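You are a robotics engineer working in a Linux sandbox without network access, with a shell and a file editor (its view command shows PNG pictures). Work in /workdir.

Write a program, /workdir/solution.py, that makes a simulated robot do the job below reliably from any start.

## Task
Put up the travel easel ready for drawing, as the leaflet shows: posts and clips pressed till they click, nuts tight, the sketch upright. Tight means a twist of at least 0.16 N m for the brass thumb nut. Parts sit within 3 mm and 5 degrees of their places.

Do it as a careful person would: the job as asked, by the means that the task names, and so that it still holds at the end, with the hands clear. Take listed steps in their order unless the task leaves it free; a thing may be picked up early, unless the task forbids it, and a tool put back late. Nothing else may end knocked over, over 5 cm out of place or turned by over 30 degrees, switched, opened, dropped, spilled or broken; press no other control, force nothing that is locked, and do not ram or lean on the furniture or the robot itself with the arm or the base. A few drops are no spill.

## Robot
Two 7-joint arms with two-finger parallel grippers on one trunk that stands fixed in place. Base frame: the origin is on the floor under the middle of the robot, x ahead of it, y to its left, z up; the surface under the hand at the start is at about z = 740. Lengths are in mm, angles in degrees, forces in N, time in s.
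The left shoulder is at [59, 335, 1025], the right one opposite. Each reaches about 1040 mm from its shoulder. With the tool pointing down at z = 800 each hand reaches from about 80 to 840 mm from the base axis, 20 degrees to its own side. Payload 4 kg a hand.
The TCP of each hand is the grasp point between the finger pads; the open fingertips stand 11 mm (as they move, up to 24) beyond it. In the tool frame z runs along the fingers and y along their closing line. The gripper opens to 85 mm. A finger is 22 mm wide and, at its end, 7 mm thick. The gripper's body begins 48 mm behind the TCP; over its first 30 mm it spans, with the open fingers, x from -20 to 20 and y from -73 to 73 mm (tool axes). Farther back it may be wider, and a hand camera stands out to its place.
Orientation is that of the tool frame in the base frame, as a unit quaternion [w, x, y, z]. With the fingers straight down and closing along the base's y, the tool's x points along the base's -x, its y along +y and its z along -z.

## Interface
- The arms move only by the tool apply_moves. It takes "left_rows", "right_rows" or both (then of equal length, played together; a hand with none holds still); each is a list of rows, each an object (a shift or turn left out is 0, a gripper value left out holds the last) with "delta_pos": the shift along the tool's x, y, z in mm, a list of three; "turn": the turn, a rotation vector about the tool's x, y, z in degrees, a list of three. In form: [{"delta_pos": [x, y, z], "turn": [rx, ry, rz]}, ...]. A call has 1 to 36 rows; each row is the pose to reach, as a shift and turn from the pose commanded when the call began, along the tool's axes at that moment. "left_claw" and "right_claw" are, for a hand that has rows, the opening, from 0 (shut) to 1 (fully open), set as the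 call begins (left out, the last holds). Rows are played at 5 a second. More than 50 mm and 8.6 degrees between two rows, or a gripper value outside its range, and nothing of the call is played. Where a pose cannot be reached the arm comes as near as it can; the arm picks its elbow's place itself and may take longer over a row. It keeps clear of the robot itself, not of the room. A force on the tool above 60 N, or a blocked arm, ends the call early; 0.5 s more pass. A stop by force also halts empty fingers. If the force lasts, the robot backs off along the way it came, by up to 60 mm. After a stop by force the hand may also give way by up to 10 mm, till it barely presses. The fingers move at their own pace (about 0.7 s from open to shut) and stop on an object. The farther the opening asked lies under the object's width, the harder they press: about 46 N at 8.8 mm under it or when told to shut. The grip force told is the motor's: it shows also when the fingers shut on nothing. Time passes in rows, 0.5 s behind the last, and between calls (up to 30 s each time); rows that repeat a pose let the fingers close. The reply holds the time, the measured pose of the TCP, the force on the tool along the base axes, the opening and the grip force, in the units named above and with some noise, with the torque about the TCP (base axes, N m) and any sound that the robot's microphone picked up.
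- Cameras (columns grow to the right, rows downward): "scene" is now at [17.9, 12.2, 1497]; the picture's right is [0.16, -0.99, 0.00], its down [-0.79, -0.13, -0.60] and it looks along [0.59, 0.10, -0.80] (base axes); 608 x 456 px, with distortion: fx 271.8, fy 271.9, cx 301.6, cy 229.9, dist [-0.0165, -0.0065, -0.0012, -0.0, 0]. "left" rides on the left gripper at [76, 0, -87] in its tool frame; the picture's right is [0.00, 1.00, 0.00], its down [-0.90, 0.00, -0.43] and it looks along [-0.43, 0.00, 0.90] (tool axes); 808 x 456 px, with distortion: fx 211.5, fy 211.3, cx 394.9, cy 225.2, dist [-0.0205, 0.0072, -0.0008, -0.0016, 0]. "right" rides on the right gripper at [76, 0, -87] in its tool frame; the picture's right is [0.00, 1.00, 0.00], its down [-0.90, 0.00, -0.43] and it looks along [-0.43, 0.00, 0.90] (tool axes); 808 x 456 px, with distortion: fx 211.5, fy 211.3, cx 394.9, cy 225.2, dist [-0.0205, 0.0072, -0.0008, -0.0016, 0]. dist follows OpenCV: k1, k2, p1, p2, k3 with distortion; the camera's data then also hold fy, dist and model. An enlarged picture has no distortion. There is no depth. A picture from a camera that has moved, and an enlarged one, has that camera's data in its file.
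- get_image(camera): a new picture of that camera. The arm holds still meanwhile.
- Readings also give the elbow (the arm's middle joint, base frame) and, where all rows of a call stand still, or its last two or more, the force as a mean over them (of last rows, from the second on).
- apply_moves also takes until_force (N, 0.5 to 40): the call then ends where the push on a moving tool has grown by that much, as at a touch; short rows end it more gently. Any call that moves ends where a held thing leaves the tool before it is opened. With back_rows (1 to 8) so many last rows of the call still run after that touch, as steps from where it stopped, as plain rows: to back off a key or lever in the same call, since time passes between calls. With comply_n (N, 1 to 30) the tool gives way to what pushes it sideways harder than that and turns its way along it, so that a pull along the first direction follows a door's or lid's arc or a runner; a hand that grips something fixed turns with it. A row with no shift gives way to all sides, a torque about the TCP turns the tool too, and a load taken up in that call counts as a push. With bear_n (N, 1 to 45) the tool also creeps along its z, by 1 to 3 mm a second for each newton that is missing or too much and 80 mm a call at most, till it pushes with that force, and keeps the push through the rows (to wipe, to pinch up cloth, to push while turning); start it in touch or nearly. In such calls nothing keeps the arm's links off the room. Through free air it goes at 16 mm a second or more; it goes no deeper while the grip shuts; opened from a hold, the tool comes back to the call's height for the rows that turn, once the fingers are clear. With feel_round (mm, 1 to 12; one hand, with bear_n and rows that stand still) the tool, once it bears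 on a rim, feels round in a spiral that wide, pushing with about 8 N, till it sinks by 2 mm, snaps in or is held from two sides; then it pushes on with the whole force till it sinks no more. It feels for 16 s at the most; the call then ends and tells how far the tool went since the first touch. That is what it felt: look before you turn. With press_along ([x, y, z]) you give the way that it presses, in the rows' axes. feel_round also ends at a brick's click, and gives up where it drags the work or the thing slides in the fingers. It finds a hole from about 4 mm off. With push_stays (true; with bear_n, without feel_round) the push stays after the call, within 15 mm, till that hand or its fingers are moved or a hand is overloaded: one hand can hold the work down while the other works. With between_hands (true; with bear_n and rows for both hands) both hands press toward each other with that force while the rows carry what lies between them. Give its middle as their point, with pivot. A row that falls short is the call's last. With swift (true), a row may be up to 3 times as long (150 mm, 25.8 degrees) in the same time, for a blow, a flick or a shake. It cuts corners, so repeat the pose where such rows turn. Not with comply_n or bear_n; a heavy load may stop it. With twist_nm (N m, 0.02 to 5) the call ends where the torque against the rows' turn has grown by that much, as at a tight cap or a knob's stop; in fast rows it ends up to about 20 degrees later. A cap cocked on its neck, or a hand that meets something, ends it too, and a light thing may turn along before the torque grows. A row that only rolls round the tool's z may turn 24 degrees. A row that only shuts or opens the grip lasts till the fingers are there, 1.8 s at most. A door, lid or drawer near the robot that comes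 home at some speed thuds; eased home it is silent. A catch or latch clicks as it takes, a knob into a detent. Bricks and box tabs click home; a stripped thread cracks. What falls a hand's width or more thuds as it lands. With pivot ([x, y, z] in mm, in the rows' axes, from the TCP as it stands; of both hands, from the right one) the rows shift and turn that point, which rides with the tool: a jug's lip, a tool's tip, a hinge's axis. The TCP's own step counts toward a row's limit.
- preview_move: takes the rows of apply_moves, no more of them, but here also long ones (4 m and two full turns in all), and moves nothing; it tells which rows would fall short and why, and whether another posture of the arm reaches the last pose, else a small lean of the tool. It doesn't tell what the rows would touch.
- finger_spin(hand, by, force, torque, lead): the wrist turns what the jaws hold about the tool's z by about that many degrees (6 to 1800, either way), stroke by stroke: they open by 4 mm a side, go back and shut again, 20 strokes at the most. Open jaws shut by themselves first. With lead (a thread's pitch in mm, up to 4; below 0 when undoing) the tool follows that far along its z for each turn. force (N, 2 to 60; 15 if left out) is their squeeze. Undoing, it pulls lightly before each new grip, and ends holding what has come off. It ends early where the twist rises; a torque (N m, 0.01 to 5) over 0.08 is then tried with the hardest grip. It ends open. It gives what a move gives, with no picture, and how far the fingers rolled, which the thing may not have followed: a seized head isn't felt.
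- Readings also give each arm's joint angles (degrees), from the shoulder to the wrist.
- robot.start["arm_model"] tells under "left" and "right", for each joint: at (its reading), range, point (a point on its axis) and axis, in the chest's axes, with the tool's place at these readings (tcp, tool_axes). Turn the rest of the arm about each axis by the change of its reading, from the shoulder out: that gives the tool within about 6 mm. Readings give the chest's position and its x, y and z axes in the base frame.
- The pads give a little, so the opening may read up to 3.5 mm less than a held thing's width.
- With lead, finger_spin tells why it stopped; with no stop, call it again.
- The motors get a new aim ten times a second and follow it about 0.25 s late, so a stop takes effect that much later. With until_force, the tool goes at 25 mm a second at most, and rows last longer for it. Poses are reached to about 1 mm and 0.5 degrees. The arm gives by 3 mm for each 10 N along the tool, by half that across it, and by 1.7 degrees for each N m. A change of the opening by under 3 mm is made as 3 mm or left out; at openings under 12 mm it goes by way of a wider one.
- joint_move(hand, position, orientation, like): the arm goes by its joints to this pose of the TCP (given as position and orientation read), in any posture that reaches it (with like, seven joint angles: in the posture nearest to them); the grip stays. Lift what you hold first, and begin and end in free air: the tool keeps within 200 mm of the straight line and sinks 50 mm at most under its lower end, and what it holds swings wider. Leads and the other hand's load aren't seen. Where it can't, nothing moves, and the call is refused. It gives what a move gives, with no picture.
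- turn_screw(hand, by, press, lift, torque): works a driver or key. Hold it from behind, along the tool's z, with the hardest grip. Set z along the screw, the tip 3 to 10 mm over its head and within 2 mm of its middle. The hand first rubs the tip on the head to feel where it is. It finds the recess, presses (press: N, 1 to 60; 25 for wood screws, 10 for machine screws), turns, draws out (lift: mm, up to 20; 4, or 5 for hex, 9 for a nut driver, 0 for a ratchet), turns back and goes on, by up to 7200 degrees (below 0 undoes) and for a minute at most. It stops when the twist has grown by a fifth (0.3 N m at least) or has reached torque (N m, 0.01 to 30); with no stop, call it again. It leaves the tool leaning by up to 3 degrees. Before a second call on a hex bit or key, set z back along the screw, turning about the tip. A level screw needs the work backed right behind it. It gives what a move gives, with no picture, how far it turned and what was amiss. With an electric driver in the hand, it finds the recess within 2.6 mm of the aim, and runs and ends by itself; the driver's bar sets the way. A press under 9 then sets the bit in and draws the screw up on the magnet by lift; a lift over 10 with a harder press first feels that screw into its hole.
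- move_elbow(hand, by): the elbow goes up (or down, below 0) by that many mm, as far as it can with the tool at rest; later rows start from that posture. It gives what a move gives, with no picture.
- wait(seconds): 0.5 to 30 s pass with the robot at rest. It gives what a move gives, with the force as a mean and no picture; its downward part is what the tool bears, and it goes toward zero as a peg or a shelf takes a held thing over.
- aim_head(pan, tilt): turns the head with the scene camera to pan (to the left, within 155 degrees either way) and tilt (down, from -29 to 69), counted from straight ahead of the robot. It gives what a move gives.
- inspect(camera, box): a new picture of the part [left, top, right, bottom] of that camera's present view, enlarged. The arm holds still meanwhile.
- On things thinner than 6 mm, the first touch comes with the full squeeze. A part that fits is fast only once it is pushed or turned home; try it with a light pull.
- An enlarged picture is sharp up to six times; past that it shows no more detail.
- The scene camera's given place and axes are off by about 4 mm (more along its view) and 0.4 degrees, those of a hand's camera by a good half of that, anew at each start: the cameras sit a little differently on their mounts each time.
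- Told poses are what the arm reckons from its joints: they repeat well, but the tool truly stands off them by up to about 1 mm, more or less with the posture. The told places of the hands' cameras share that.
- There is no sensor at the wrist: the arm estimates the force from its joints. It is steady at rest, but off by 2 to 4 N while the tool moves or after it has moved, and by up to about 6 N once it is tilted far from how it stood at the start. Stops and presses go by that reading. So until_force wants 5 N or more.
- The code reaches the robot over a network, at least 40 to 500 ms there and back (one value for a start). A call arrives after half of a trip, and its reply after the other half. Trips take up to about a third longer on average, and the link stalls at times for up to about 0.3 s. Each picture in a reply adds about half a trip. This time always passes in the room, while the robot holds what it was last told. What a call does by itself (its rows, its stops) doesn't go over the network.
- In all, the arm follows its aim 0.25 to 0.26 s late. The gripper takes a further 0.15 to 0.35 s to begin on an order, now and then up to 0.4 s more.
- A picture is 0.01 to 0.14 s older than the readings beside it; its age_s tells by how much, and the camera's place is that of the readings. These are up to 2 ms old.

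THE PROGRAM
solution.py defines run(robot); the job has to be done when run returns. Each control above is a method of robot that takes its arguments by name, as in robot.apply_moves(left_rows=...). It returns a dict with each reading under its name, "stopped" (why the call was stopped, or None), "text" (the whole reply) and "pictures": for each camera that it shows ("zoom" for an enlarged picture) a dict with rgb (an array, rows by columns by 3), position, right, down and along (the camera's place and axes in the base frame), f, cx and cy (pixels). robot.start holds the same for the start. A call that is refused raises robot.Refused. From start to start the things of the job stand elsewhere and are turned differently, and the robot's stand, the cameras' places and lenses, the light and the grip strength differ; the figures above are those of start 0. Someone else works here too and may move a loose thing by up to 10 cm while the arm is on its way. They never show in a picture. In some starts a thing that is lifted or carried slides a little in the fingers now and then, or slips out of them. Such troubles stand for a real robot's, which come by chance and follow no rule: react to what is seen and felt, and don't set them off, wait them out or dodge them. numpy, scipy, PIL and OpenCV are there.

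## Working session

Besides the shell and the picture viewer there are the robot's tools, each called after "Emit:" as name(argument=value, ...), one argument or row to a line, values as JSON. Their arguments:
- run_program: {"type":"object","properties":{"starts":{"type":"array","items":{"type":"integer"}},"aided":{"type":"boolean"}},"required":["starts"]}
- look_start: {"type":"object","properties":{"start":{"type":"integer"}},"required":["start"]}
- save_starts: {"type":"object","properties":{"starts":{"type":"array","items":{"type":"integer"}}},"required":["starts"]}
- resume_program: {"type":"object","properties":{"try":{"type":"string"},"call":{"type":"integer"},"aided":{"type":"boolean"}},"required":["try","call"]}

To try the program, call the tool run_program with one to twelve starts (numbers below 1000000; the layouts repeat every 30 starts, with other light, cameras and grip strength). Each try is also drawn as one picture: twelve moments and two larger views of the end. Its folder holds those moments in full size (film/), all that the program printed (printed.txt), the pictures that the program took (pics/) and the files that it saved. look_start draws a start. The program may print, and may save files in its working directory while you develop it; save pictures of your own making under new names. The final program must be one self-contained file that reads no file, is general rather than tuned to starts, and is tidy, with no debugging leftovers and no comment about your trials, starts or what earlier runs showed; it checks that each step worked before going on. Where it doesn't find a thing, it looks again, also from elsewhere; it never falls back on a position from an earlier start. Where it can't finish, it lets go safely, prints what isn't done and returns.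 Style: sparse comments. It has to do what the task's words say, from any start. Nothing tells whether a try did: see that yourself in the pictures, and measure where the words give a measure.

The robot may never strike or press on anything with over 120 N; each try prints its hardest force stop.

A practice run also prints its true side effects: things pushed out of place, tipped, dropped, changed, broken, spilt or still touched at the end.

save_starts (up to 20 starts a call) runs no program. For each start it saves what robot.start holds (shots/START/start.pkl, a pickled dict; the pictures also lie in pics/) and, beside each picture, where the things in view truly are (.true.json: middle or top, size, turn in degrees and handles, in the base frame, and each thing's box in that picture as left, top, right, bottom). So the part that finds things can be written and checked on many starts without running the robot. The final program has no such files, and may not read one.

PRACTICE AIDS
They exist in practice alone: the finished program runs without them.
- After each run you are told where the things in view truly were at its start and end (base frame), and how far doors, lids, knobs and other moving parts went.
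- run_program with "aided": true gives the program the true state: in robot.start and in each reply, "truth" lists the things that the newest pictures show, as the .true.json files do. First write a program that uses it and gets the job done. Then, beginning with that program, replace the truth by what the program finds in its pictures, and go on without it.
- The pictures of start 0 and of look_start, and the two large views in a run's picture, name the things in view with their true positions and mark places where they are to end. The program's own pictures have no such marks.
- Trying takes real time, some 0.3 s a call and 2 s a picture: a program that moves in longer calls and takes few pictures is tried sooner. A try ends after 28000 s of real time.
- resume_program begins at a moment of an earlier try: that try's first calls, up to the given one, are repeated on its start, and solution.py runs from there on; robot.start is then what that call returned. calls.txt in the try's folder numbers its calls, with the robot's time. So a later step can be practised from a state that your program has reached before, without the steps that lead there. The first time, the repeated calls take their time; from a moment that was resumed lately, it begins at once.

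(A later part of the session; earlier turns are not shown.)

```bash
cd /workdir/dev; cat e_robot.py f_table.py
```

```text
# ---------------------------------------------------------------- the arms

UPPER_ARM, FOREARM, WRIST = 420.8, 314.3, 309.5
DOWN = turn(Y, 180)
HOVER = 70.0


class Rig:
    """The robot's calls and its latest readings. Catches are clicks heard and nuts come tight."""

    def __init__(self, robot):
        self.robot, self.last = robot, robot.start
        self.lenses = robot.start['pictures']
        self.greys = {name: table_grey(picture) for name, picture in self.lenses.items()}
        self.catches = 0

    def call(self, method, **arguments):
        try:
            reply = getattr(self.robot, method)(**arguments)
        except self.robot.Refused as refusal:
            raise Trouble(f'{method} was refused: {refusal}')
        if 'left_position' in reply:
            self.last = reply
        self.catches += bool(re.search(r'heard.*(snap|click)|rose to the torque', reply['text']))
        return reply

    def enlarge(self, camera, middle, zoom):
        size = np.array(self.lenses[camera]['rgb'].shape[1::-1])
        half = size / 2 / np.clip(zoom, 1.01, 6)
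        middle = np.clip(middle, half, size - half)
        corners = np.r_[middle - half, middle + half].round().astype(int)
        return self.call('inspect', camera=camera, box=corners.tolist())['pictures']['zoom']


class Hand:
    def __init__(self, rig, name):
        self.rig, self.name = rig, name
        self.side = 1 if name == 'left' else -1
        self.shoulder = np.add(rig.last['chest position'], (59, 335.3 * self.side, 0))
        self.home = pose((400, 570 * self.side, 1030), Z * (180 + 9 * self.side)) @ DOWN
        self.mount = MOUNT
        self.thing = self.held = None
        self.idle_force = np.zeros(3)

    def reading(self, name):
        return self.rig.last[f'{self.name}_{name}']

    @property
    def pose(self):
        w, x, y, z = self.reading('orientation')
        return pose(self.reading('position'), Rotation.from_quat([x, y, z, w]).as_rotvec(degrees=True))

    @property
    def width(self):
        return self.reading('width')

    def posture(self, T):
        """Stretch of the arm, lean of the upper arm, bend of the wrist and roll of the last joint."""
        z = T[..., :3, 2]
        line = T[..., :3, 3] - WRIST * z - self.shoulder
        stretch, way = np.linalg.norm(line, axis=-1, keepdims=True), unit(line)
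        along = (UPPER_ARM ** 2 - FOREARM ** 2 + stretch ** 2) / (2 * stretch)
        elbow = way * along + unit(Z - way * way[..., 2:]) * np.sqrt(np.maximum(UPPER_ARM ** 2 - along ** 2, 0))
        axis = np.cross(line - elbow, z)
        roll = np.degrees(np.arctan2((axis * T[..., :3, 0]).sum(-1), -(axis * T[..., :3, 1]).sum(-1)))
        return stretch[..., 0], angle(way, Z) - angle(way, elbow), angle(line - elbow, z), -roll * self.side

    def strain(self, T):
        """A cost that grows toward the limits of the arm and of the room, and is infinite beyond them."""
        stretch, lean, bend, roll = self.posture(T)
        wrist = T[..., :3, 3] - WRIST * T[..., :3, 2]
        aside = np.abs(wrist[..., 1])
        trunk = np.hypot(np.maximum(wrist[..., 0], 0), np.maximum(aside - 330, 0))
        other = np.hypot(wrist[..., 0] - 120, wrist[..., 1] + self.shoulder[1])
        shares = np.array([ramp(stretch, 680, 727), ramp(stretch, 380, 290), ramp(lean, 18, 3), ramp(bend, 95, 112),
                           0.7 * ramp(bend, 25, 5), ramp(np.abs(roll), 120, 165),
                           ramp(trunk, 260, 125), ramp(aside, 610, 690), 0.9 * ramp(other, 200, 90)])
        return np.where(shares.max(0) < 1, 2 * (shares ** 2).sum(0), np.inf)

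    def within_reach(self, T, lean=3):
        """The pose, shifted level till the arm is neither stretched nor its upper half near upright."""
        line = T[:3, 3] - WRIST * T[:3, 2] - self.shoulder
        out, elbow = np.hypot(*line[:2]), carry(turn(Y, lean), Z * UPPER_ARM)
        near, far, beyond = np.sqrt(np.maximum(np.square([290, 727, FOREARM]) - (line[2] - [0, 0, elbow[2]]) ** 2, 0))
        return moved(T, np.r_[line[:2], 0] * (np.clip(out, max(near, elbow[0] + beyond), far) / out - 1))

    def drifted(self, limit):
        """Whether the arm has left its usual posture, with the elbow up, by more than this angle."""
        joints = self.reading('joint angles')
        return joints[1] < 3 or abs(joints[2]) > limit or abs(joints[4]) > 120

    def rows(self, poses):
        rows, back, last = [], inv(self.pose), np.zeros(3)
        for T in poses:
            short = rotvec(back @ T)
            last = min(short, short - 360 * unit(short), key=lambda way: np.linalg.norm(way - last))
            rows.append({'delta_pos': (back @ T)[:3, 3].tolist(), 'turn': last.tolist()})
        return rows

    def reaches(self, poses):
        rows = self.rows(poses[::-(len(poses) // 36 + 1)][::-1])
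        return 'short' not in self.rig.call('preview_move', **{f'{self.name}_rows': rows})['text']

    def move(self, poses, width=None, **how):
        """One call through the poses."""
        if width is not None:
            how[f'{self.name}_claw'] = float(np.clip(width / 85, 0, 1))
        reply = self.rig.call('apply_moves', **{f'{self.name}_rows': self.rows(poses)}, **how)
        if self.thing and 'left the tool' in reply['text']:
            lost, self.thing = self.thing, None
            lost.last = laid(lost.shape, self.pose @ self.held) if lost.lying else lost.last
            raise Trouble(f'the {lost.kind} slipped out')
        return reply

    def follow(self, poses, width=None):
        """Goes through the poses in free air."""
        for start in range(0, len(poses), 20):
            part = poses[start:start + 20]
            stopped = self.move(part + part[-1:], width)['stopped']
            if not stopped and 2.5 < apart(self.pose, part[-1])[0] < 30:
                stopped = self.move(blend(self.pose, part[-1], 10) + part[-1:])['stopped']
            self.idle_force = np.array(self.reading('wrist_force'))
            distance, twist = apart(self.pose, part[-1])
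            if stopped or distance > 8 or twist > 4:
                raise Trouble(f'the {self.name} hand stopped short: {stopped}')

    def line(self, T, width=None, step=30):
        self.follow(blend(self.pose, T, step), width)

    def feel(self, T, force, slow=0):
        """Goes straight to T, slowly at both ends, or till it meets this force; gives what is left."""
        start = self.pose
        length = np.linalg.norm(T[:3, 3] - start[:3, 3])
        marks = [0]
        while marks[-1] < length:
            gentle = marks[-1] < slow or marks[-1] > length - 10
            marks.append(min(marks[-1] + (1.5 if gentle else max(4, length / 18)), length))
        poses = []
        for mark in marks[1:] + marks[-1:]:
            poses.append(start @ pose(rotvec=rotvec(inv(start) @ T) * min(mark / 8, mark / length + 0.5, 1)))
            poses[-1][:3, 3] += (T[:3, 3] - start[:3, 3]) * mark / length
        self.move(poses, until_force=force)
        return (T[:3, 3] - self.pose[:3, 3]) @ unit(T[:3, 3] - start[:3, 3])

    def press(self, way, force, **how):
        """Pushes along a direction with this force, and keeps the push; gives how far it went."""
        start = self.pose
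        self.move([start] * 6, bear_n=float(np.clip(force - self.idle_force @ way, 1, 45)),
                  press_along=(way @ start[:3, :3]).tolist(), **how)
        return (self.pose - start)[:3, 3] @ way

    def withdraw(self):
        self.line(self.within_reach(self.pose @ shift(z=-HOVER)), step=15)

    def untangle(self, T):
        """Goes to a pose by the joints, into the usual posture."""
        x, y, z, w = Rotation.from_matrix(T[:3, :3]).as_quat()
        self.rig.call('joint_move', hand=self.name, position=T[:3, 3].tolist(), orientation=[w, x, y, z],
                      like=[-35, 20, 0, 88, 0, 72, 26])

    def jaws(self, width):
        return self.move([self.pose], width)

    def look(self, points):
        """An enlarged picture of the points."""
        place, lens = self.pose @ self.mount, self.rig.lenses[self.name]
        size = np.array(lens['rgb'].shape[1::-1])
        seen = carry(inv(place), points)
        uv = np.clip(lens['f'] * seen[:, :2] / np.maximum(seen[:, 2:], 1) + (lens['cx'], lens['cy']), 0, size)
        picture = self.rig.enlarge(self.name, (uv.min(0) + uv.max(0)) / 2, (size / (np.ptp(uv, axis=0) + 16)).min())
        view = View(picture, place, self.rig.greys[self.name])
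        view.blockers = [(gripper(round(self.width), False), self.pose, 1.5)]
        return view

    def calibrate(self):
        """Finds how the camera sits on the hand from the open fingers in its picture."""
        pads = open_pads()
        view = self.look(carry(self.pose, np.vstack([pads.corners, pads.corners + 15 * Z])))
        view.place, view.blockers, T = MOUNT, [], np.eye(4)
        for reach in (7, 1.5):
            fit = Fit(pads, T, [view], give=(4, 4, 4, 0.25, 0.25, 0.25), axes=MOUNT, reach=reach)
            T = fit.pose
        self.mount = inv(T) @ MOUNT
        return fit.support > 0.7


# ---------------------------------------------------------------- what is on the table

KIT = ('base', 'leaflet', 'rack', 'holder', 'cradle', 'ledge', 'rail', 'arm', 'arm', 'bottle', 'eraser',
       'nut', 'nut', 'short post', 'short post', 'clip', 'clip')
FITTINGS = ('leaflet', 'rack', 'holder', 'cradle')
GENTLE, ROUND, SHEETS = ('eraser', 'bottle'), ('nut', 'bottle'), ('board', 'pad')
AREA = ((170, 900), (-660, 740))
LEVEL = (5, 5, 0.05, 0.05, 0.05, 5)
NEARLY_LEVEL = (5, 5, 0.6, 0.25, 0.25, 5)


class Thing:
    def __init__(self, kind, carrier=None, slot=None):
        self.kind, self.shape = kind, SHAPES[kind]
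        self.carrier, self.slot = carrier, slot
        self.pose = self.last = None
        self.lying = carrier is None

    @property
    def middle(self):
        return carry(self.pose, self.shape.middle)

    def corners(self, margin=0):
        return carry(self.pose, self.shape.corners + margin * unit(self.shape.corners - self.shape.middle))

    def cloud(self):
        return carry(self.pose, self.shape.skin(int(np.clip(self.shape.radius / 30, 3, 8)))[:, :3])


def laid(shape, T):
    """The pose nearest to T in which the shape rests on the table."""
    rest = max(shape.rests, key=lambda rest: rest[2, :3] @ T[2, :3])
    middle = shift(*carry(T, shape.middle))
    T = middle @ pose(rotvec=swing(T[:3, :3] @ rest[2, :3], Z)) @ inv(middle) @ T
    return moved(T, -Z * headroom(shape, T))


def usual_rest(kind):
    """How a thing of this kind is laid out."""
    T = {'short post': turn(Y, 90), 'clip': UPRIGHT}.get(kind)
    return np.eye(4) if T is None else moved(T, -Z * carry(T, SHAPES[kind].corners)[:, 2].min())


def wide_fit(shape, T, view, others, give, spans=None, axes=None, reach=3.0):
    """The fit from T, or a clearly better one from farther round it."""
    if axes is None:
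        axes = frame(carry(T, shape.middle), T[:3, np.abs(T[2, :3]).argmin()], Z)
    best, around = Fit(shape, T, [view], others, give, axes, reach), T
    for turning in (1, 0) if spans else ():
        if best.support < 0.9:
            for start in sweep(view, shape, around, [(s, at, 0.6) for s, at in others],
                               np.multiply(spans, np.repeat([1, turning], 3)), around @ inv(T) @ axes, 2 + turning):
                fit = Fit(shape, start, [view], others, give, start @ inv(T) @ axes, 2)
                best = fit if fit.score > best.score + 0.03 else best
        around = best.pose
    return best


def best_fit(kind, shape, T, view, others, give=LEVEL, spans=None, reach=3.0, lying=False):
    """The best of the fits from T and from the poses that look much like it."""
    middle = shift(*shape.middle)
    starts = [T @ middle @ alike @ inv(middle) for alike in ALIKE.get(kind, [np.eye(4)])]
    fits = [wide_fit(shape, laid(shape, T) if lying else T, view, others, give, spans, reach=reach) for T in starts]
    return max(fits, key=lambda fit: fit.score + 0.01 * (fit is fits[0]))


class Table:
    """The easel, the parts that are still loose and the things that they stand in."""

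    def __init__(self):
        self.things = []
        for kind in KIT:
            thing = Thing(kind)
            self.things += [thing] + [Thing(rider, thing, slot) for rider, slot in RIDERS.get(kind, ())]
        self.easel = self.things[0]
        self.members = [(self.easel.shape, np.eye(4))]
        self.seen_spots, self.blanks = [], []

    def known(self, *but):
        return [thing for thing in self.things if thing.pose is not None and thing not in but]

    def others(self, *but):
        return [(thing.shape, thing.pose) for thing in self.known(*but)]

    def attach(self, thing, place):
        self.things.remove(thing)
        self.members.append((thing.shape, place))
        self.easel.shape = Shape.union(self.members)

    def riders(self, thing):
        return [rider for rider in self.things if rider.carrier is thing]

    def forget(self, thing):
        thing = thing.carrier or thing
        for member in [thing] + self.riders(thing):
            if member.pose is not None:
                member.last, member.pose = member.pose, None

    def possible(self, thing, T, blanks):
        """Whether a thing can lie at T: clear of the others, and not where it was looked for in vain."""
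        middle = carry(T, [thing.shape.middle])
        return (all(kind != thing.kind or np.linalg.norm(spot - middle) > 20 for kind, spot in blanks)
                and all(gap(thing.shape, T, other.cloud()) > -3 and gap(other.shape, other.pose, middle) > 0
                        for other in self.known()))

    def find(self, thing, view, area=AREA, any_way=False):
        """Looks for a thing, with what rides in it, where it last was and among what is unexplained."""
        riders, shape, others = self.riders(thing), thing.shape, self.others()
        if riders:
            shape = Shape.union([(shape, np.eye(4))] + [(rider.shape, rider.slot) for rider in riders])
        part, (least, blanks) = thing.kind in GRIPS, (0.4, self.blanks) if area is AREA else (0.7, ())
        give, best, merit = LEVEL if part else (6, 6, 4, 0.5, 0.5, 6), None, 0.88
        if thing.last is not None and not any_way and self.possible(thing, thing.last, blanks):
            fit = wide_fit(shape, thing.last, view, others, give, (8, 8, 0, 0, 0, 5))
            best = fit if fit.good and fit.support > least else None
        if best is None:
            tints = unexplained(view, others)
            headings = (-130, -50) if thing.kind == 'leaflet' else (0, 360)
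            rests = shape.rests if any_way else [usual_rest(thing.kind)]
            found = sorted((item for rest in rests for item in Search(view, tints, shape, rest).best(area, headings)
                            if not part or self.possible(thing, item[1], blanks)), key=lambda item: -item[0])
            for score, T in found[:10]:
                if score > max(0.3, merit - 0.75):
                    fit = best_fit(thing.kind, shape, T, view, others, give, None, 3 + shape.radius / 40, part)
                    if fit.support > least and fit.score > 0.28 and score + fit.score > merit:
                        best, merit, thing.lying = fit, score + fit.score, True
        if best:
            T = best.pose
            thing.pose = T if part else frame(np.r_[T[:2, 3], TABLE], np.cross(Z, T[:3, 0]), Z)
            self.seen_spots.append(thing.middle[:2])
            for rider in riders:
                rider.pose = thing.pose @ rider.slot
            for rider in riders:
                rider.pose = best_fit(rider.kind, rider.shape, rider.pose, view, self.others(rider), reach=2).pose

    def shows(self, view, thing):
        points = carry(thing.pose, thing.shape.edges[::10, :3])
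        return view.seen(points, [(shape, T, 1) for shape, T in self.others(thing)]).mean() > 0.6

    def measure(self, thing, view):
        """Fits a thing in a close view; forgets it and gives false if it is not there."""
        level = thing.lying or thing is self.easel
        fit = best_fit(thing.kind, thing.shape, thing.pose, view, self.others(thing, thing.carrier),
                       NEARLY_LEVEL if level else (5, 5, 0.5, 1.5, 1.5, 5),
                       (21, 21, 0, 0, 0, 2 if thing is self.easel else 10), 3, level)
        if not fit.good:
            self.blanks.append((thing.kind, thing.middle))
            self.forget(thing)
        elif thing.kind in ROUND and angle(fit.pose[:3, 2], Z) < 5:
            thing.pose = frame(laid(thing.shape, fit.pose)[:3, 3] if level else fit.pose[:3, 3], thing.pose[:3, 1], Z)
        else:
            thing.pose = laid(thing.shape, fit.pose) if level else fit.pose
        return fit.good

    def review(self, view):
        """Forgets the things that the view shows to be gone."""
        for thing in self.known():
            if thing.pose is not None and thing.kind not in FITTINGS and self.shows(view, thing):
                fit = Fit(thing.shape, thing.pose, [view], self.others(thing), LEVEL, reach=3)
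                if fit.score < 0.28 or fit.support < 0.4:
                    self.forget(thing)

    def find_lost(self, view, area=AREA):
        for any_way in (False, True):
            for thing in self.things:
                if thing.pose is None and thing.carrier is None and (thing.kind in GRIPS or not any_way):
                    self.find(thing, view, area, any_way)

    def lacks(self, kind=None):
        """The things that have not been found: all of them, or those needed to fit a part of this kind."""
        lost = [thing for thing in self.things if thing.pose is None]
        at_hand = any(thing.kind == kind for thing in self.known())
        return [thing for thing in lost if kind is None or thing is self.easel or thing.kind == kind and not at_hand]

    def free_spots(self, radius, spacing, count):
        """Spots with room round them between the things, spread over the table's middle."""
        cloud = cKDTree(np.vstack([thing.cloud() for thing in self.known()])[::5, :2])
        hull = ConvexHull(self.seen_spots).equations
        spots = box(range(260, 720, 15), range(-380, 400, 15), (TABLE,))
        spots = spots[(spots[:, :2] @ hull[:, :2].T + hull[:, 2]).max(1) < 0]
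        room = cloud.query(spots[:, :2])[0]
        merit = np.minimum(room, radius + 50) - 0.1 * np.hypot(spots[:, 0] - 450, spots[:, 1])
        chosen = []
        for k in np.argsort(-merit):
            if room[k] > 25 and len(chosen) < count and all(np.linalg.norm(spots[k] - spot) > spacing for spot in chosen):
                chosen.append(spots[k])
        return chosen


def gap(shape, T, cloud):
    """The least distance, up to 40 mm, from a shape at T to a cloud of points."""
    points = carry(inv(T), cloud)
    points = points[((points > shape.corners.min(0) - 40) & (points < shape.corners.max(0) + 40)).all(1)]
    return min(shape.depth(points).min(), 40) if len(points) else 40


def headroom(shape, T):
    """How far the shape's lowest corner stands over the table."""
    return (T[..., 2, :3] @ shape.corners.T).min(-1) + T[..., 2, 3] - TABLE
```

```bash
cd /workdir/dev; cat g_plan.py c_vision.py d_search.py
```

```text
# ---------------------------------------------------------------- choosing grips and ways

SPARE, GAP, SEATED = 10.0, 14.0, 2.8


class Seat:
    """A place for a part on the easel.

    The part goes in by depth, against the direction out, and is let go at the pose release.
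    Where the hand has more to do after that, it must also reach its grip on the pose sequel.
    """

    def __init__(self, name, kind, place, depth, out=None, release=None, sequel=None):
        self.name, self.kind, self.place, self.depth, self.sequel = name, kind, place, depth, sequel
        self.out = place[:3, 2] if out is None else out
        self.release = place if release is None else release

    def turned(self, T):
        return Seat(self.name, self.kind, self.place @ T, self.depth, self.out, self.release @ T, self.sequel)


POSTS = [Seat(f'the {side} {kind}', kind, shift(x, y, DECK), 16)
         for kind, y in (('tall post', POST_Y), ('short post', -POST_Y))
         for side, x in (('left', -POST_X), ('right', POST_X))]


def steady(kind, rest):
    """Whether a part may be left lying so between two grips."""
    up = rest[2, :3]
    if 'post' in kind:
        return abs(up[2]) < 0.5
    if kind == 'clip':
        return abs(up[0]) < 0.5 and up[1] > -0.5
    return up[2] > 0.99 and kind not in SHEETS


class Surroundings:
    """The room that a hand has while it handles a thing."""

    def __init__(self, table, thing=None):
        sure = [other for other in table.known(thing) if other is table.easel or thing and other is thing.carrier]
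        self.sure, self.rough = (np.vstack([np.zeros((1, 3))] + [other.cloud() for other in group])
                                 for group in (sure, table.known(thing, *sure)))
        self.all = np.vstack([self.sure, self.rough])

    def room(self, shape, T):
        return min(gap(shape, T, self.all), headroom(shape, T))

    def grip_cost(self, T, width):
        """What it costs to close on something at T; infinite where the hand would hit something."""
        shape = gripper(round(width + SPARE))
        T = T @ shift(z=fingertip(width) - fingertip(width + SPARE))
        if headroom(shape, T) < 1.2 or gap(shape, T, self.sure) < 0.8:
            return np.inf
        near = min(gap(shape, T, self.rough), self.room(gripper(85), T @ shift(z=-HOVER)))
        return np.inf if near < 1.5 else 5 * ramp(near, 10, 1.5) ** 2


def pose_cost(hand, T, lift):
    """What the arm's reach and the camera's view cost at tool poses, hovering and lifted too."""
    lifted = T.copy()
    lifted[..., :3, 3] += lift
    strain = np.maximum.reduce([hand.strain(T), hand.strain(T @ shift(z=-HOVER)), hand.strain(lifted)])
    tilt, slant = angle(T[..., :3, 2], -Z), angle(T[..., :3, :3] @ MOUNT[:3, 2], -Z)
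    return np.where(tilt > 66, np.inf, strain + (tilt / 55) ** 2 + 2.5 * ramp(slant, 45, 80) ** 2)


class Plan:
    """The cheapest chain of grips that takes a thing to a goal, set down on the way if need be.

    Stops are (pose, lift, toll, seat); the goals have no toll. Room is checked only for the
    grips that a chain uses, and the search is repeated till a whole chain has passed.
    """

    def __init__(self, hands, table, thing, stops, failed):
        self.hands, self.thing, self.grips = hands, thing, GRIPS[thing.kind]
        self.around = Surroundings(table, thing)
        self.stops = [(thing.pose, Z * 35, np.inf, None)] + stops
        poses, lifts, self.tolls = (np.array(column) for column in list(zip(*self.stops))[:3])
        self.tools = poses[:, None] @ self.grips.poses
        free = headroom(gripper(round(self.grips.widths.max())), self.tools) > 1.2
        self.costs = np.full((len(poses), len(hands), len(self.grips.poses)), np.inf)
        for k, hand in enumerate(hands):
            lift = np.broadcast_to(lifts[:, None], (*free.shape, 3))[free]
            self.costs[:, k][free] = pose_cost(hand, self.tools[free], lift)
            for stop, (*_, seat) in enumerate(self.stops):
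                if seat and seat.sequel is not None:
                    self.costs[stop, k] += hand.strain(table.easel.pose @ seat.sequel @ self.grips.poses)
            for other, grip in failed:
                self.costs[:, k] += 1.5 * (other is hand) * (np.abs(self.grips.poses - grip)[:, :3, :3].max((1, 2)) < 0.1)
        sights = inv(self.grips.poses @ MOUNT)[:, 1:3] @ np.c_[thing.shape.corners, np.ones(len(thing.shape.corners))].T
        self.costs += self.grips.costs / 2 + 0.8 * (sights.sum(1).min(1) < 0)
        self.costs[np.ix_([seat is not None for *_, seat in self.stops], range(len(hands)), self.grips.skews > 0)] = np.inf
        if thing.kind == 'nut':
            self.costs[np.ix_(self.tolls == 0, range(len(hands)), self.grips.leans > 0)] = np.inf
        self.checked = set()
        self.cost, self.legs = self.cheapest()
        while not all([self.passes(stop, grip) for *ends, _, grip in self.legs for stop in ends]):
            self.cost, self.legs = self.cheapest()

    def cheapest(self):
        costs = self.costs.reshape(len(self.stops), -1)
        to_go, rounds = np.where(self.tolls == 0, 0, np.inf), []
        for _ in range(3):
            setting = costs + (to_go + self.tolls)[:, None]
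            taking = costs + setting.min(0)
            rounds.append((taking, setting))
            to_go = np.where(self.tolls == 0, 0, taking.min(1))
        stop, legs = 0, []
        while self.tolls[stop] > 0 and np.isfinite(to_go[0]):
            taking, setting = rounds.pop()
            option = taking[stop].argmin()
            legs.append((stop, setting[:, option].argmin(), *divmod(option, len(self.grips.poses))))
            stop = legs[-1][1]
        return to_go[0], legs

    def passes(self, stop, grip):
        """Adds the cost of the room at a grip, once; true if that changed nothing."""
        if (stop, grip) in self.checked:
            return True
        if stop not in self.checked:
            self.checked.add(stop)
            T, _, toll, seat = self.stops[stop]
            if stop and seat is None and gap(self.thing.shape, T, self.around.all) < 20:
                self.costs[stop] = np.inf
                return False
        self.checked.add((stop, grip))
        width = self.grips.widths[grip]
        if gap(gripper(round(width + SPARE)), self.grips.poses[grip], self.thing.shape.skin(4)[:, :3]) < 2.5:
            self.costs[:, :, grip] = np.inf
            return False
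        cost = self.around.grip_cost(self.tools[stop, grip], width)
        self.costs[stop, :, grip] += cost
        return cost == 0


def ways(hand, goal, around, width, floor):
    """Paths to a goal that keep the hand and its load clear and above a floor, the lowest first."""
    start, shapes = hand.pose, [(gripper(round(width)), np.eye(4))]
    if hand.thing:
        shapes.append((hand.thing.shape, hand.held))
    for level in np.arange(min(start[2, 3], goal[2, 3]), 1200, 22):
        up, over = (hand.within_reach(moved(T, Z * max(level - T[2, 3], 0))) for T in (start, goal))
        options = []
        for laps in (0, 1, -1):
            across = [hand.within_reach(T, 14) for T in blend(up, over, 40, laps=laps)[:-1]] + [over]
            rolls = np.unwrap(hand.posture(np.array([start] + across))[3], period=360)
            rolls += 360 * round((hand.reading('joint angles')[6] - rolls[0]) / 360)
            options.append((abs(rolls[-1]), across))
        across = min(options, key=lambda option: option[0])[1]
        checks = [T for A, B in zip([up] + across, across) for T in blend(A, B, 22, 5)]
        if all(headroom(shape, T @ held) > floor and around.room(shape, T @ held) > 18
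               for T in checks for shape, held in shapes):
            yield [T for A, B in zip([start, up] + across, [up] + across + [goal]) for T in blend(A, B, 42, 8.3)
                   if max(apart(A, B)) > 0.3] + [goal]


# ---------------------------------------------------------------- seeing

def ramp(x, low, high):
    return np.clip((x - low) / (high - low), 0, 1)


class View:
    """An enlarged picture, with its camera's pose and the colour of the table top in it."""

    def __init__(self, picture, place, grey):
        self.place, self.f = place, picture['f']
        self.centre = np.array([picture['cx'], picture['cy']])
        self.size = np.array(picture['rgb'].shape[1::-1])
        self.image = cv2.GaussianBlur(picture['rgb'].astype(np.float32), (0, 0), 0.8) / np.float32(grey)
        self.blockers = []

    def project(self, points):
        c = (points - self.place[:3, 3]) @ self.place[:3, :3]
        depth = np.maximum(c[..., 2], 1)
        return self.centre + self.f * c[..., :2] / depth[..., None], depth

    def inside(self, uv, rim=3):
        return ((uv > rim) & (uv < self.size - 1 - rim)).all(-1)

    def rays(self, uv):
        return np.c_[(uv - self.centre) / self.f, np.ones(len(uv))] @ self.place[:3, :3].T

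    @staticmethod
    def read(image, uv):
        flat = np.float32(uv).reshape(-1, 2)
        grid = np.resize(flat, (len(flat) // 1000 + 1, 1000, 2))
        values = cv2.remap(image, grid, None, cv2.INTER_LINEAR, borderMode=cv2.BORDER_REPLICATE)
        return values.reshape(-1, *image.shape[2:])[:len(flat)].reshape(*uv.shape[:-1], *image.shape[2:])

    def tints(self):
        """For each tint, how much every pixel looks like it."""
        r, g, b = np.moveaxis(np.log(self.image + 0.04), 2, 0)
        red, yellow = r - g, g - b
        light = self.image.mean(2)
        warm = ramp(red + yellow, 0.12, 0.26) * ramp(light, 0.1, 0.2)
        ruddy = red - 0.68 * yellow
        plain = ramp(np.abs(red) + np.abs(yellow), 0.3, 0.18)
        bare = plain * ramp(light, 0.6, 0.75) * ramp(light, 1.6, 1.4)
        ground = (cv2.blur(bare * light, (201, 201)) + 0.02) / (cv2.blur(bare, (201, 201)) + 0.02)
        black = ramp(self.image.max(2) / ground, 0.62, 0.46)
        return {
            'wood': warm * ramp(ruddy, -0.05, 0.02),
            'pale': warm * ramp(ruddy, 0.08, 0.01) * ramp(yellow, 0.95, 0.7),
            'brass': ramp(yellow - 1.3 * np.abs(red), 0.2, 0.4) * ramp(yellow + 0.2 * ramp(light, 1.1, 1.4), 0.45, 0.65),
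            'blue': ramp(-red - yellow, 0.25, 0.45) * ramp(-yellow, 0.05, 0.15),
            'green': ramp(-red, 0.15, 0.3) * ramp(yellow, -0.05, 0.05),
            'black': black,
            'white': plain * ramp(light, 0.6, 1.5),
            'clutter': 1 - plain * (1 - black) * ramp(light, 1.5, 1.3),
        }

    def grain(self):
        """The edges in the picture, as vectors of up to unit length at twice their angle."""
        scale = 8 * (self.image.mean(2, keepdims=True) + 0.35)
        u, v = (cv2.Sobel(self.image, -1, *order) / scale for order in ((1, 0), (0, 1)))
        u, v = (1.6 * change - 0.6 * change.mean(2, keepdims=True) for change in (u, v))
        return np.dstack([(u * u - v * v).sum(2), (2 * u * v).sum(2)]) / ((u * u + v * v).sum(2, keepdims=True) + 1e-3)

    def seen(self, points, things):
        """Which points lie in the picture and behind none of the things (shape, pose, swell)."""
        free = self.inside(self.project(points)[0])
        eye = self.place[:3, 3]
        rays = unit(points - eye)
        for shape, T, swell in [*things, *self.blockers]:
            to = carry(T, shape.middle) - eye
            near = free & (to @ to - (rays @ to) ** 2 < (shape.radius + 5) ** 2)
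            if near.any():
                back = inv(T)
                free[near] = ~shape.hides(carry(back, eye), carry(back, points[near]), swell)
        return free


def camera_pose(picture):
    return frame(picture['position'], picture['down'], picture['along'])


def table_grey(picture):
    """The commonest colour on the table top."""
    view = View(picture, camera_pose(picture), (1, 1, 1))
    uv = view.project(box(range(320, 800, 16), range(-450, 500, 16), (TABLE,)))[0]
    colours = view.read(view.image, uv[view.inside(uv)]) + 1
    logs = np.log(colours)
    traits = np.c_[np.diff(logs) / 0.05, logs[:, 1] / 0.2]
    likeness = np.exp(-((traits[:, None] - traits) ** 2).sum(2))
    alike = colours[likeness[likeness.sum(1).argmax()] > 0.1]
    return alike.mean(0) * np.percentile(alike[:, 1], 70) / alike[:, 1].mean()


def stitch(pictures):
    """One picture from enlarged ones that a camera took from the same place."""
    f = pictures[0]['f']
    spans = np.array([[(np.array(corner) - (p['cx'], p['cy'])) * f / p['f']
                       for corner in ((0, 0), p['rgb'].shape[1::-1])] for p in pictures])
    low, high = spans.min((0, 1)), spans.max((0, 1))
    rgb = np.zeros((*(high - low).astype(int)[::-1], 3), np.uint8)
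    for p, span in zip(pictures, spans):
        cv2.warpAffine(p['rgb'], np.c_[np.eye(2) * f / p['f'], span[0] - low], rgb.shape[1::-1], rgb,
                       borderMode=cv2.BORDER_TRANSPARENT)
    return dict(pictures[0], rgb=rgb, cx=-low[0], cy=-low[1])


def visible_edges(view, shape, T, others):
    """Edge points that the view shows: rows of shape.edges, and which of them are outline."""
    rows = shape.edges
    to_eye = unit(carry(inv(T), view.place[:3, 3]) - rows[:, :3])
    first, second = (to_eye * rows[:, 6:9]).sum(1), (to_eye * rows[:, 9:12]).sum(1)
    rim = rows[:, 12] < 0
    outline = ~rim & (first * second < 0)
    crease = ~rim & (np.minimum(first, second) > 0.12) & ((rows[:, 6:9] * rows[:, 9:12]).sum(1) < 0.5)
    keep = np.flatnonzero(outline | crease | rim & (first > 0.15))
    keep = keep[view.inside(view.project(carry(T, rows[keep, :3]))[0])]
    length = np.cumsum(np.linalg.norm(np.cross(to_eye[keep], rows[keep, 3:6]), axis=1)) * min(700 / (len(keep) + 1), 1)
    keep = keep[np.diff(np.floor(length), prepend=-1) > 0]
    keep = keep[view.seen(carry(T, rows[keep, :3]), [(shape, T, -0.15), *others])]
    inward = np.where((first < second)[:, None], -rows[:, 6:9], -rows[:, 9:12])
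    return rows[keep], outline[keep], inward[keep]


def find_edges(view, shape, T, others, reach):
    """Looks across each visible edge for its trace in the picture, up to reach mm away.

    Gives the points, the planes through the camera in which they are seen, their weights,
    the size of a pixel there, and whether they are outline.
    """
    rows, outline, inward = visible_edges(view, shape, T, others)
    if len(rows) < 4:
        return np.zeros((0, 3)), np.zeros((0, 4)), *np.zeros((3, 0))
    points = carry(T, rows[:, :3])
    uv, depth = view.project(points)
    along = unit(view.project(points + rows[:, 3:6] @ T[:3, :3].T)[0] - uv)
    across = along[:, ::-1] * [1, -1]
    across[((view.project(points + inward @ T[:3, :3].T)[0] - uv) * across).sum(1) > 0] *= -1
    span = np.clip(reach * view.f / depth, 3.0, 45)
    k = np.arange(-int(span.max()) - 3, int(span.max()) + 4)
    line = uv[:, None] + k[:, None] * across[:, None]
    colour = sum(view.read(view.image, line + side * along[:, None]) for side in (-1.5, 0, 1.5)) / 3
    change = np.gradient(colour, axis=1)
    light = change.mean(2, keepdims=True)
    contrast = np.sqrt(light[..., 0] ** 2 + 2.5 * ((change - light) ** 2).sum(2))
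    strength = contrast / (colour.mean(2) + 0.35)
    own = np.zeros_like(contrast)
    for solid in np.unique(rows[outline, 12]).astype(int):
        if shape.tints[solid]:
            mine = outline & (rows[:, 12] == solid)
            own[mine] = view.read(view.tints[shape.tints[solid]], line[mine])
    leaving = np.clip(np.roll(own, 3, 1) - np.roll(own, -3, 1), 0, 1)
    peak = (contrast >= np.roll(contrast, 1, 1)) & (contrast > np.roll(contrast, -1, 1))
    peak &= (strength > 0.012) & (np.abs(k) <= span[:, None])
    merit = peak * np.sqrt(np.minimum(strength, 0.08)) * (1 + 2.5 * leaving) * np.exp(-(k / span[:, None]) ** 2)
    n, best = np.arange(len(rows)), merit.argmax(1).clip(1, len(k) - 2)
    before, at, after = (contrast[n, best + d] for d in (-1, 0, 1))
    offset = k[best] + np.clip(0.5 * (before - after) / np.minimum(before - 2 * at + after, -1e-9), -0.5, 0.5)
    trace = uv + offset[:, None] * across
    normal = unit(np.cross(view.rays(trace), view.rays(trace + across[:, ::-1] * [1, -1])))
    weight = (merit.max(1) > 0) * np.where(outline | (rows[:, 12] < 0), 1.0, 0.35)
    return rows[:, :3], np.c_[normal, -normal @ view.place[:3, 3]], weight, depth / view.f, outline


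def sweep(view, shape, T, others, spans, axes, count=3):
    """The poses round T at which the view's edges run most like the shape's; spans as a fit's give."""
    rows = visible_edges(view, shape, T, others)[0]
    if len(rows) < 8:
        return []
    rows = rows[::len(rows) // 160 + 1]
    points = carry(T, rows[:, :3])
    uv, depth = view.project(points)
    u, v = unit(view.project(points + rows[:, 3:6] @ T[:3, :3].T)[0] - uv).T
    points = carry(inv(axes), points)
    steps = np.repeat([1.5, np.degrees(1.5 / np.linalg.norm(points - points.mean(0), axis=1).max())], 3)
    counts = np.minimum(np.round(np.divide(spans, steps)), [14, 14, 14, 6, 6, 6]).astype(int)
    cells = np.array(list(itertools.product(*(range(-n, n + 1) for n in counts))))
    changes = cells * np.divide(spans, np.maximum(counts, 1))
    turns = Rotation.from_rotvec(changes[:, 3:], degrees=True).as_matrix()
    placed = carry(axes, points @ turns.transpose(0, 2, 1) + changes[:, None, :3])
    grain = cv2.GaussianBlur(view.grain, (0, 0), max(0.8 * view.f / np.median(depth), 0.8))
    runs = np.c_[v * v - u * u, -2 * u * v]
    scores = np.maximum((view.read(grain, view.project(placed)[0]) * runs).sum(2), 0)
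    scores, poses = np.sqrt(scores + 0.02) @ (np.maximum(runs @ runs.T, 0) ** 2).sum(1) ** -0.5, []
    for _ in range(count):
        best = scores.argmax()
        poses.append(axes @ pose(changes[best, :3], changes[best, 3:]) @ inv(axes) @ T)
        scores[np.abs(cells - cells[best])[:, :3].max(1) < 3] = 0
    return poses


class Fit:
    """A pose fitted to edges: support is the share of them that was found where it should be."""

    def __init__(self, shape, T, views, others=(), give=(5, 5, 5, 5, 5, 5), axes=None, reach=3.0):
        """give: how far the pose may shift along and turn about the axes (a pose; else the room's).

        A seventh unknown lets the outline swell or shrink a little, as blur makes it do.
        """
        axes = shift(*carry(T, shape.middle)) if axes is None else axes
        others = [(s, at, 0.6) for s, at in others]
        start, change = T, np.zeros(7)
        self.support = 0.0
        for search in (reach, reach * 0.7, max(reach * 0.4, 1.5), 1.2, 0.9):
            found = [find_edges(view, shape, T, others, search) for view in views]
            points, planes, weight, pixel, outline = (np.concatenate(column) for column in zip(*found))
            if np.count_nonzero(weight) < 8:
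                break
            normals = planes[:, :3] @ axes[:3, :3]
            for _ in range(5):
                placed = carry(T, points)
                miss = (placed * planes[:, :3]).sum(1) + planes[:, 3] + change[6] * outline
                scale = np.hypot(search * 0.3, pixel * 0.7)
                trust = weight / (1 + (miss / scale) ** 2) ** 2 / (0.25 ** 2 + pixel ** 2) * min(40 / weight.sum(), 1)
                J = np.c_[normals, np.radians(np.cross(carry(inv(axes), placed), normals)), outline]
                prior = np.diag(1 / np.square([*give, 0.12]))
                change -= np.linalg.solve(J.T * trust @ J + prior, J.T @ (trust * miss) + prior @ change)
                T = axes @ pose(change[:3], change[3:6]) @ inv(axes) @ start
            close = (weight > 0) & (np.abs(miss) < np.hypot(0.4, 1.2 * pixel))
            counts = np.where(weight == 0.35, 0.35, 1)
            facing = counts[:, None] * (planes[:, :3] @ T[:3, :3]) ** 4
            weakest = ((close @ facing + 1) / (facing.sum(0) + 1)).min()
            self.support = 0.6 * (close @ counts) / counts.sum() + 0.4 * weakest
        self.pose, self.change = T, change[:6]
        self.tint = tint_match(shape, T, views, others)
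        self.score = self.support * self.tint
        self.good = self.support > (0.55 if self.tint > 0.3 else 0.85)


def tint_match(shape, T, views, others):
    """The share of the shape's visible surface that has its tint."""
    rows, hits = shape.skin(max(2.0, round(shape.radius / 25))), []
    points = carry(T, rows[:, :3])
    for view in views:
        facing = np.flatnonzero((unit(view.place[:3, 3] - points) * (rows[:, 3:6] @ T[:3, :3].T)).sum(1) > 0.3)
        facing = facing[::len(facing) // 400 + 1]
        facing = facing[view.seen(points[facing], [(shape, T, -0.15), *others])]
        for solid in np.unique(rows[facing, 6]).astype(int):
            if shape.tints[solid]:
                uv = view.project(points[facing[rows[facing, 6] == solid]])[0]
                hits.append(view.read(view.tints[shape.tints[solid]], uv))
    return float(np.concatenate(hits).mean()) if hits else 0.0


def paint(canvas, outlines, value=1):
    for points in outlines:
        hull = cv2.convexHull(np.float32(np.clip(points, -1e4, 1e4)))
        cv2.fillConvexPoly(canvas, np.int32(hull * 8), value, shift=3)


def unexplained(view, things):
    """The view's tints, less what the known things (shape, pose) cover."""
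    known = np.zeros(view.image.shape[:2], np.uint8)
    for shape, T, *_ in [*things, *view.blockers]:
        for solid in shape.solids:
            uv, depth = view.project(carry(T, solid))
            if depth.min() > 5:
                paint(known, [uv])
    known = cv2.dilate(known, np.ones((3, 3)))
    return {name: tint * (1 - known) for name, tint in view.tints.items()}


class Search:
    """Slides and turns the outline of a shape, lying as in rest, over the tints of a view."""

    def __init__(self, view, tints, shape, rest):
        self.view, self.tints, self.shape, self.rest = view, tints, shape, rest
        self.names = sorted(set(shape.tints) - {None})
        self.foreign = 'white' if self.names == ['white'] else 'clutter'
        corners = carry(rest, shape.corners)
        self.height, self.width = np.ptp(corners[:, 2]), np.hypot(*corners[:, :2].T).max()
        self.level = TABLE + corners[:, 2].min() + self.height / 2

    def stencil(self, T, origin, pixel, half):
        """Weights on the level through origin: for each tint inside the outline, for clutter round it."""
        eye = self.view.place[:3, 3]
        rays = [carry(T, solid) - eye for solid in self.shape.solids]
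        labels = np.zeros((2 * half + 1, 2 * half + 1), np.uint8)
        for k in np.argsort([-np.linalg.norm(r.sum(0)) / len(r) for r in rays]):
            shadow = eye + rays[k] * (origin[2] - eye[2]) / rays[k][:, 2:] - origin
            tint = self.shape.tints[k]
            paint(labels, [shadow[:, :2] / pixel + half], self.names.index(tint) + 1 if tint else 9)
        layers = [np.float32(labels == k + 1) for k in range(len(self.names))]
        area = max(sum(layer.sum() for layer in layers), 1)
        ring = np.float32(cv2.dilate(labels, np.ones((5, 5))) > 0) - (labels > 0)
        return [layer / area for layer in layers] + [ring * -0.7 / max(ring.sum(), 1)]

    def scan(self, x, y, cell, pixel, yaws):
        """The peaks (score, x, y, yaw) within cell pixels of a spot."""
        origin, eye = np.array([x, y, self.level]), self.view.place[:3, 3]
        slant = min(np.hypot(*(origin - eye)[:2]) / (eye[2] - self.level), 2)
        half = int((self.width * 1.15 + self.height * slant / 1.6) / pixel) + 3
        steps = np.arange(-cell - half, cell + half + 1) * pixel
        uv = np.float32(self.view.project(origin + np.dstack(np.meshgrid(steps, steps, 0)))[0])
        maps = [cv2.remap(self.tints[name], uv, None, cv2.INTER_LINEAR) for name in self.names + [self.foreign]]
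        best, best_yaw = np.zeros((2, 2 * cell + 1, 2 * cell + 1))
        for yaw in yaws:
            weights = self.stencil(pose((x, y, TABLE), Z * yaw) @ self.rest, origin, pixel, half)
            if any(w.sum() > 0.15 and m.sum() < 0.25 * np.count_nonzero(w) for m, w in zip(maps, weights)):
                break
            score = sum(cv2.matchTemplate(m, w, cv2.TM_CCORR) for m, w in zip(maps, weights))
            best_yaw[score > best] = yaw
            best = np.maximum(best, score)
        return [(best[r, c], x + (c - cell) * pixel, y + (r - cell) * pixel, best_yaw[r, c])
                for r, c in np.argwhere((best > 0.1) & (best == cv2.dilate(best, np.ones((7, 7)))))]

    def best(self, area, headings=(0, 360), count=8):
        """The likeliest poses, with their scores, in an area given by its x and y limits."""
        pixel = np.clip(self.shape.radius / 20, 2.2, 10)
        cell = int(np.clip(9000 / self.height, 16 * pixel + 70, 300) / pixel / 2)
        yaw_step = 120 * pixel / self.width
        yaws = np.arange(*headings, yaw_step)
        spots = itertools.product(*(np.arange(low, high, 2 * cell * pixel) + cell * pixel for low, high in area))
        peaks = sorted((peak for x, y in spots for peak in self.scan(x, y, cell, pixel, yaws)), reverse=True)
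        found = []
        for _, x, y, yaw in peaks[:count + 2]:
            finer = self.scan(x, y, 9, pixel / 2.5, yaw + np.linspace(-1, 1, 9) * yaw_step)
            found += sorted(finer)[-1:]
        return [(score, pose((x, y, TABLE), Z * yaw) @ self.rest) for score, x, y, yaw in sorted(found)[::-1][:count]]
```

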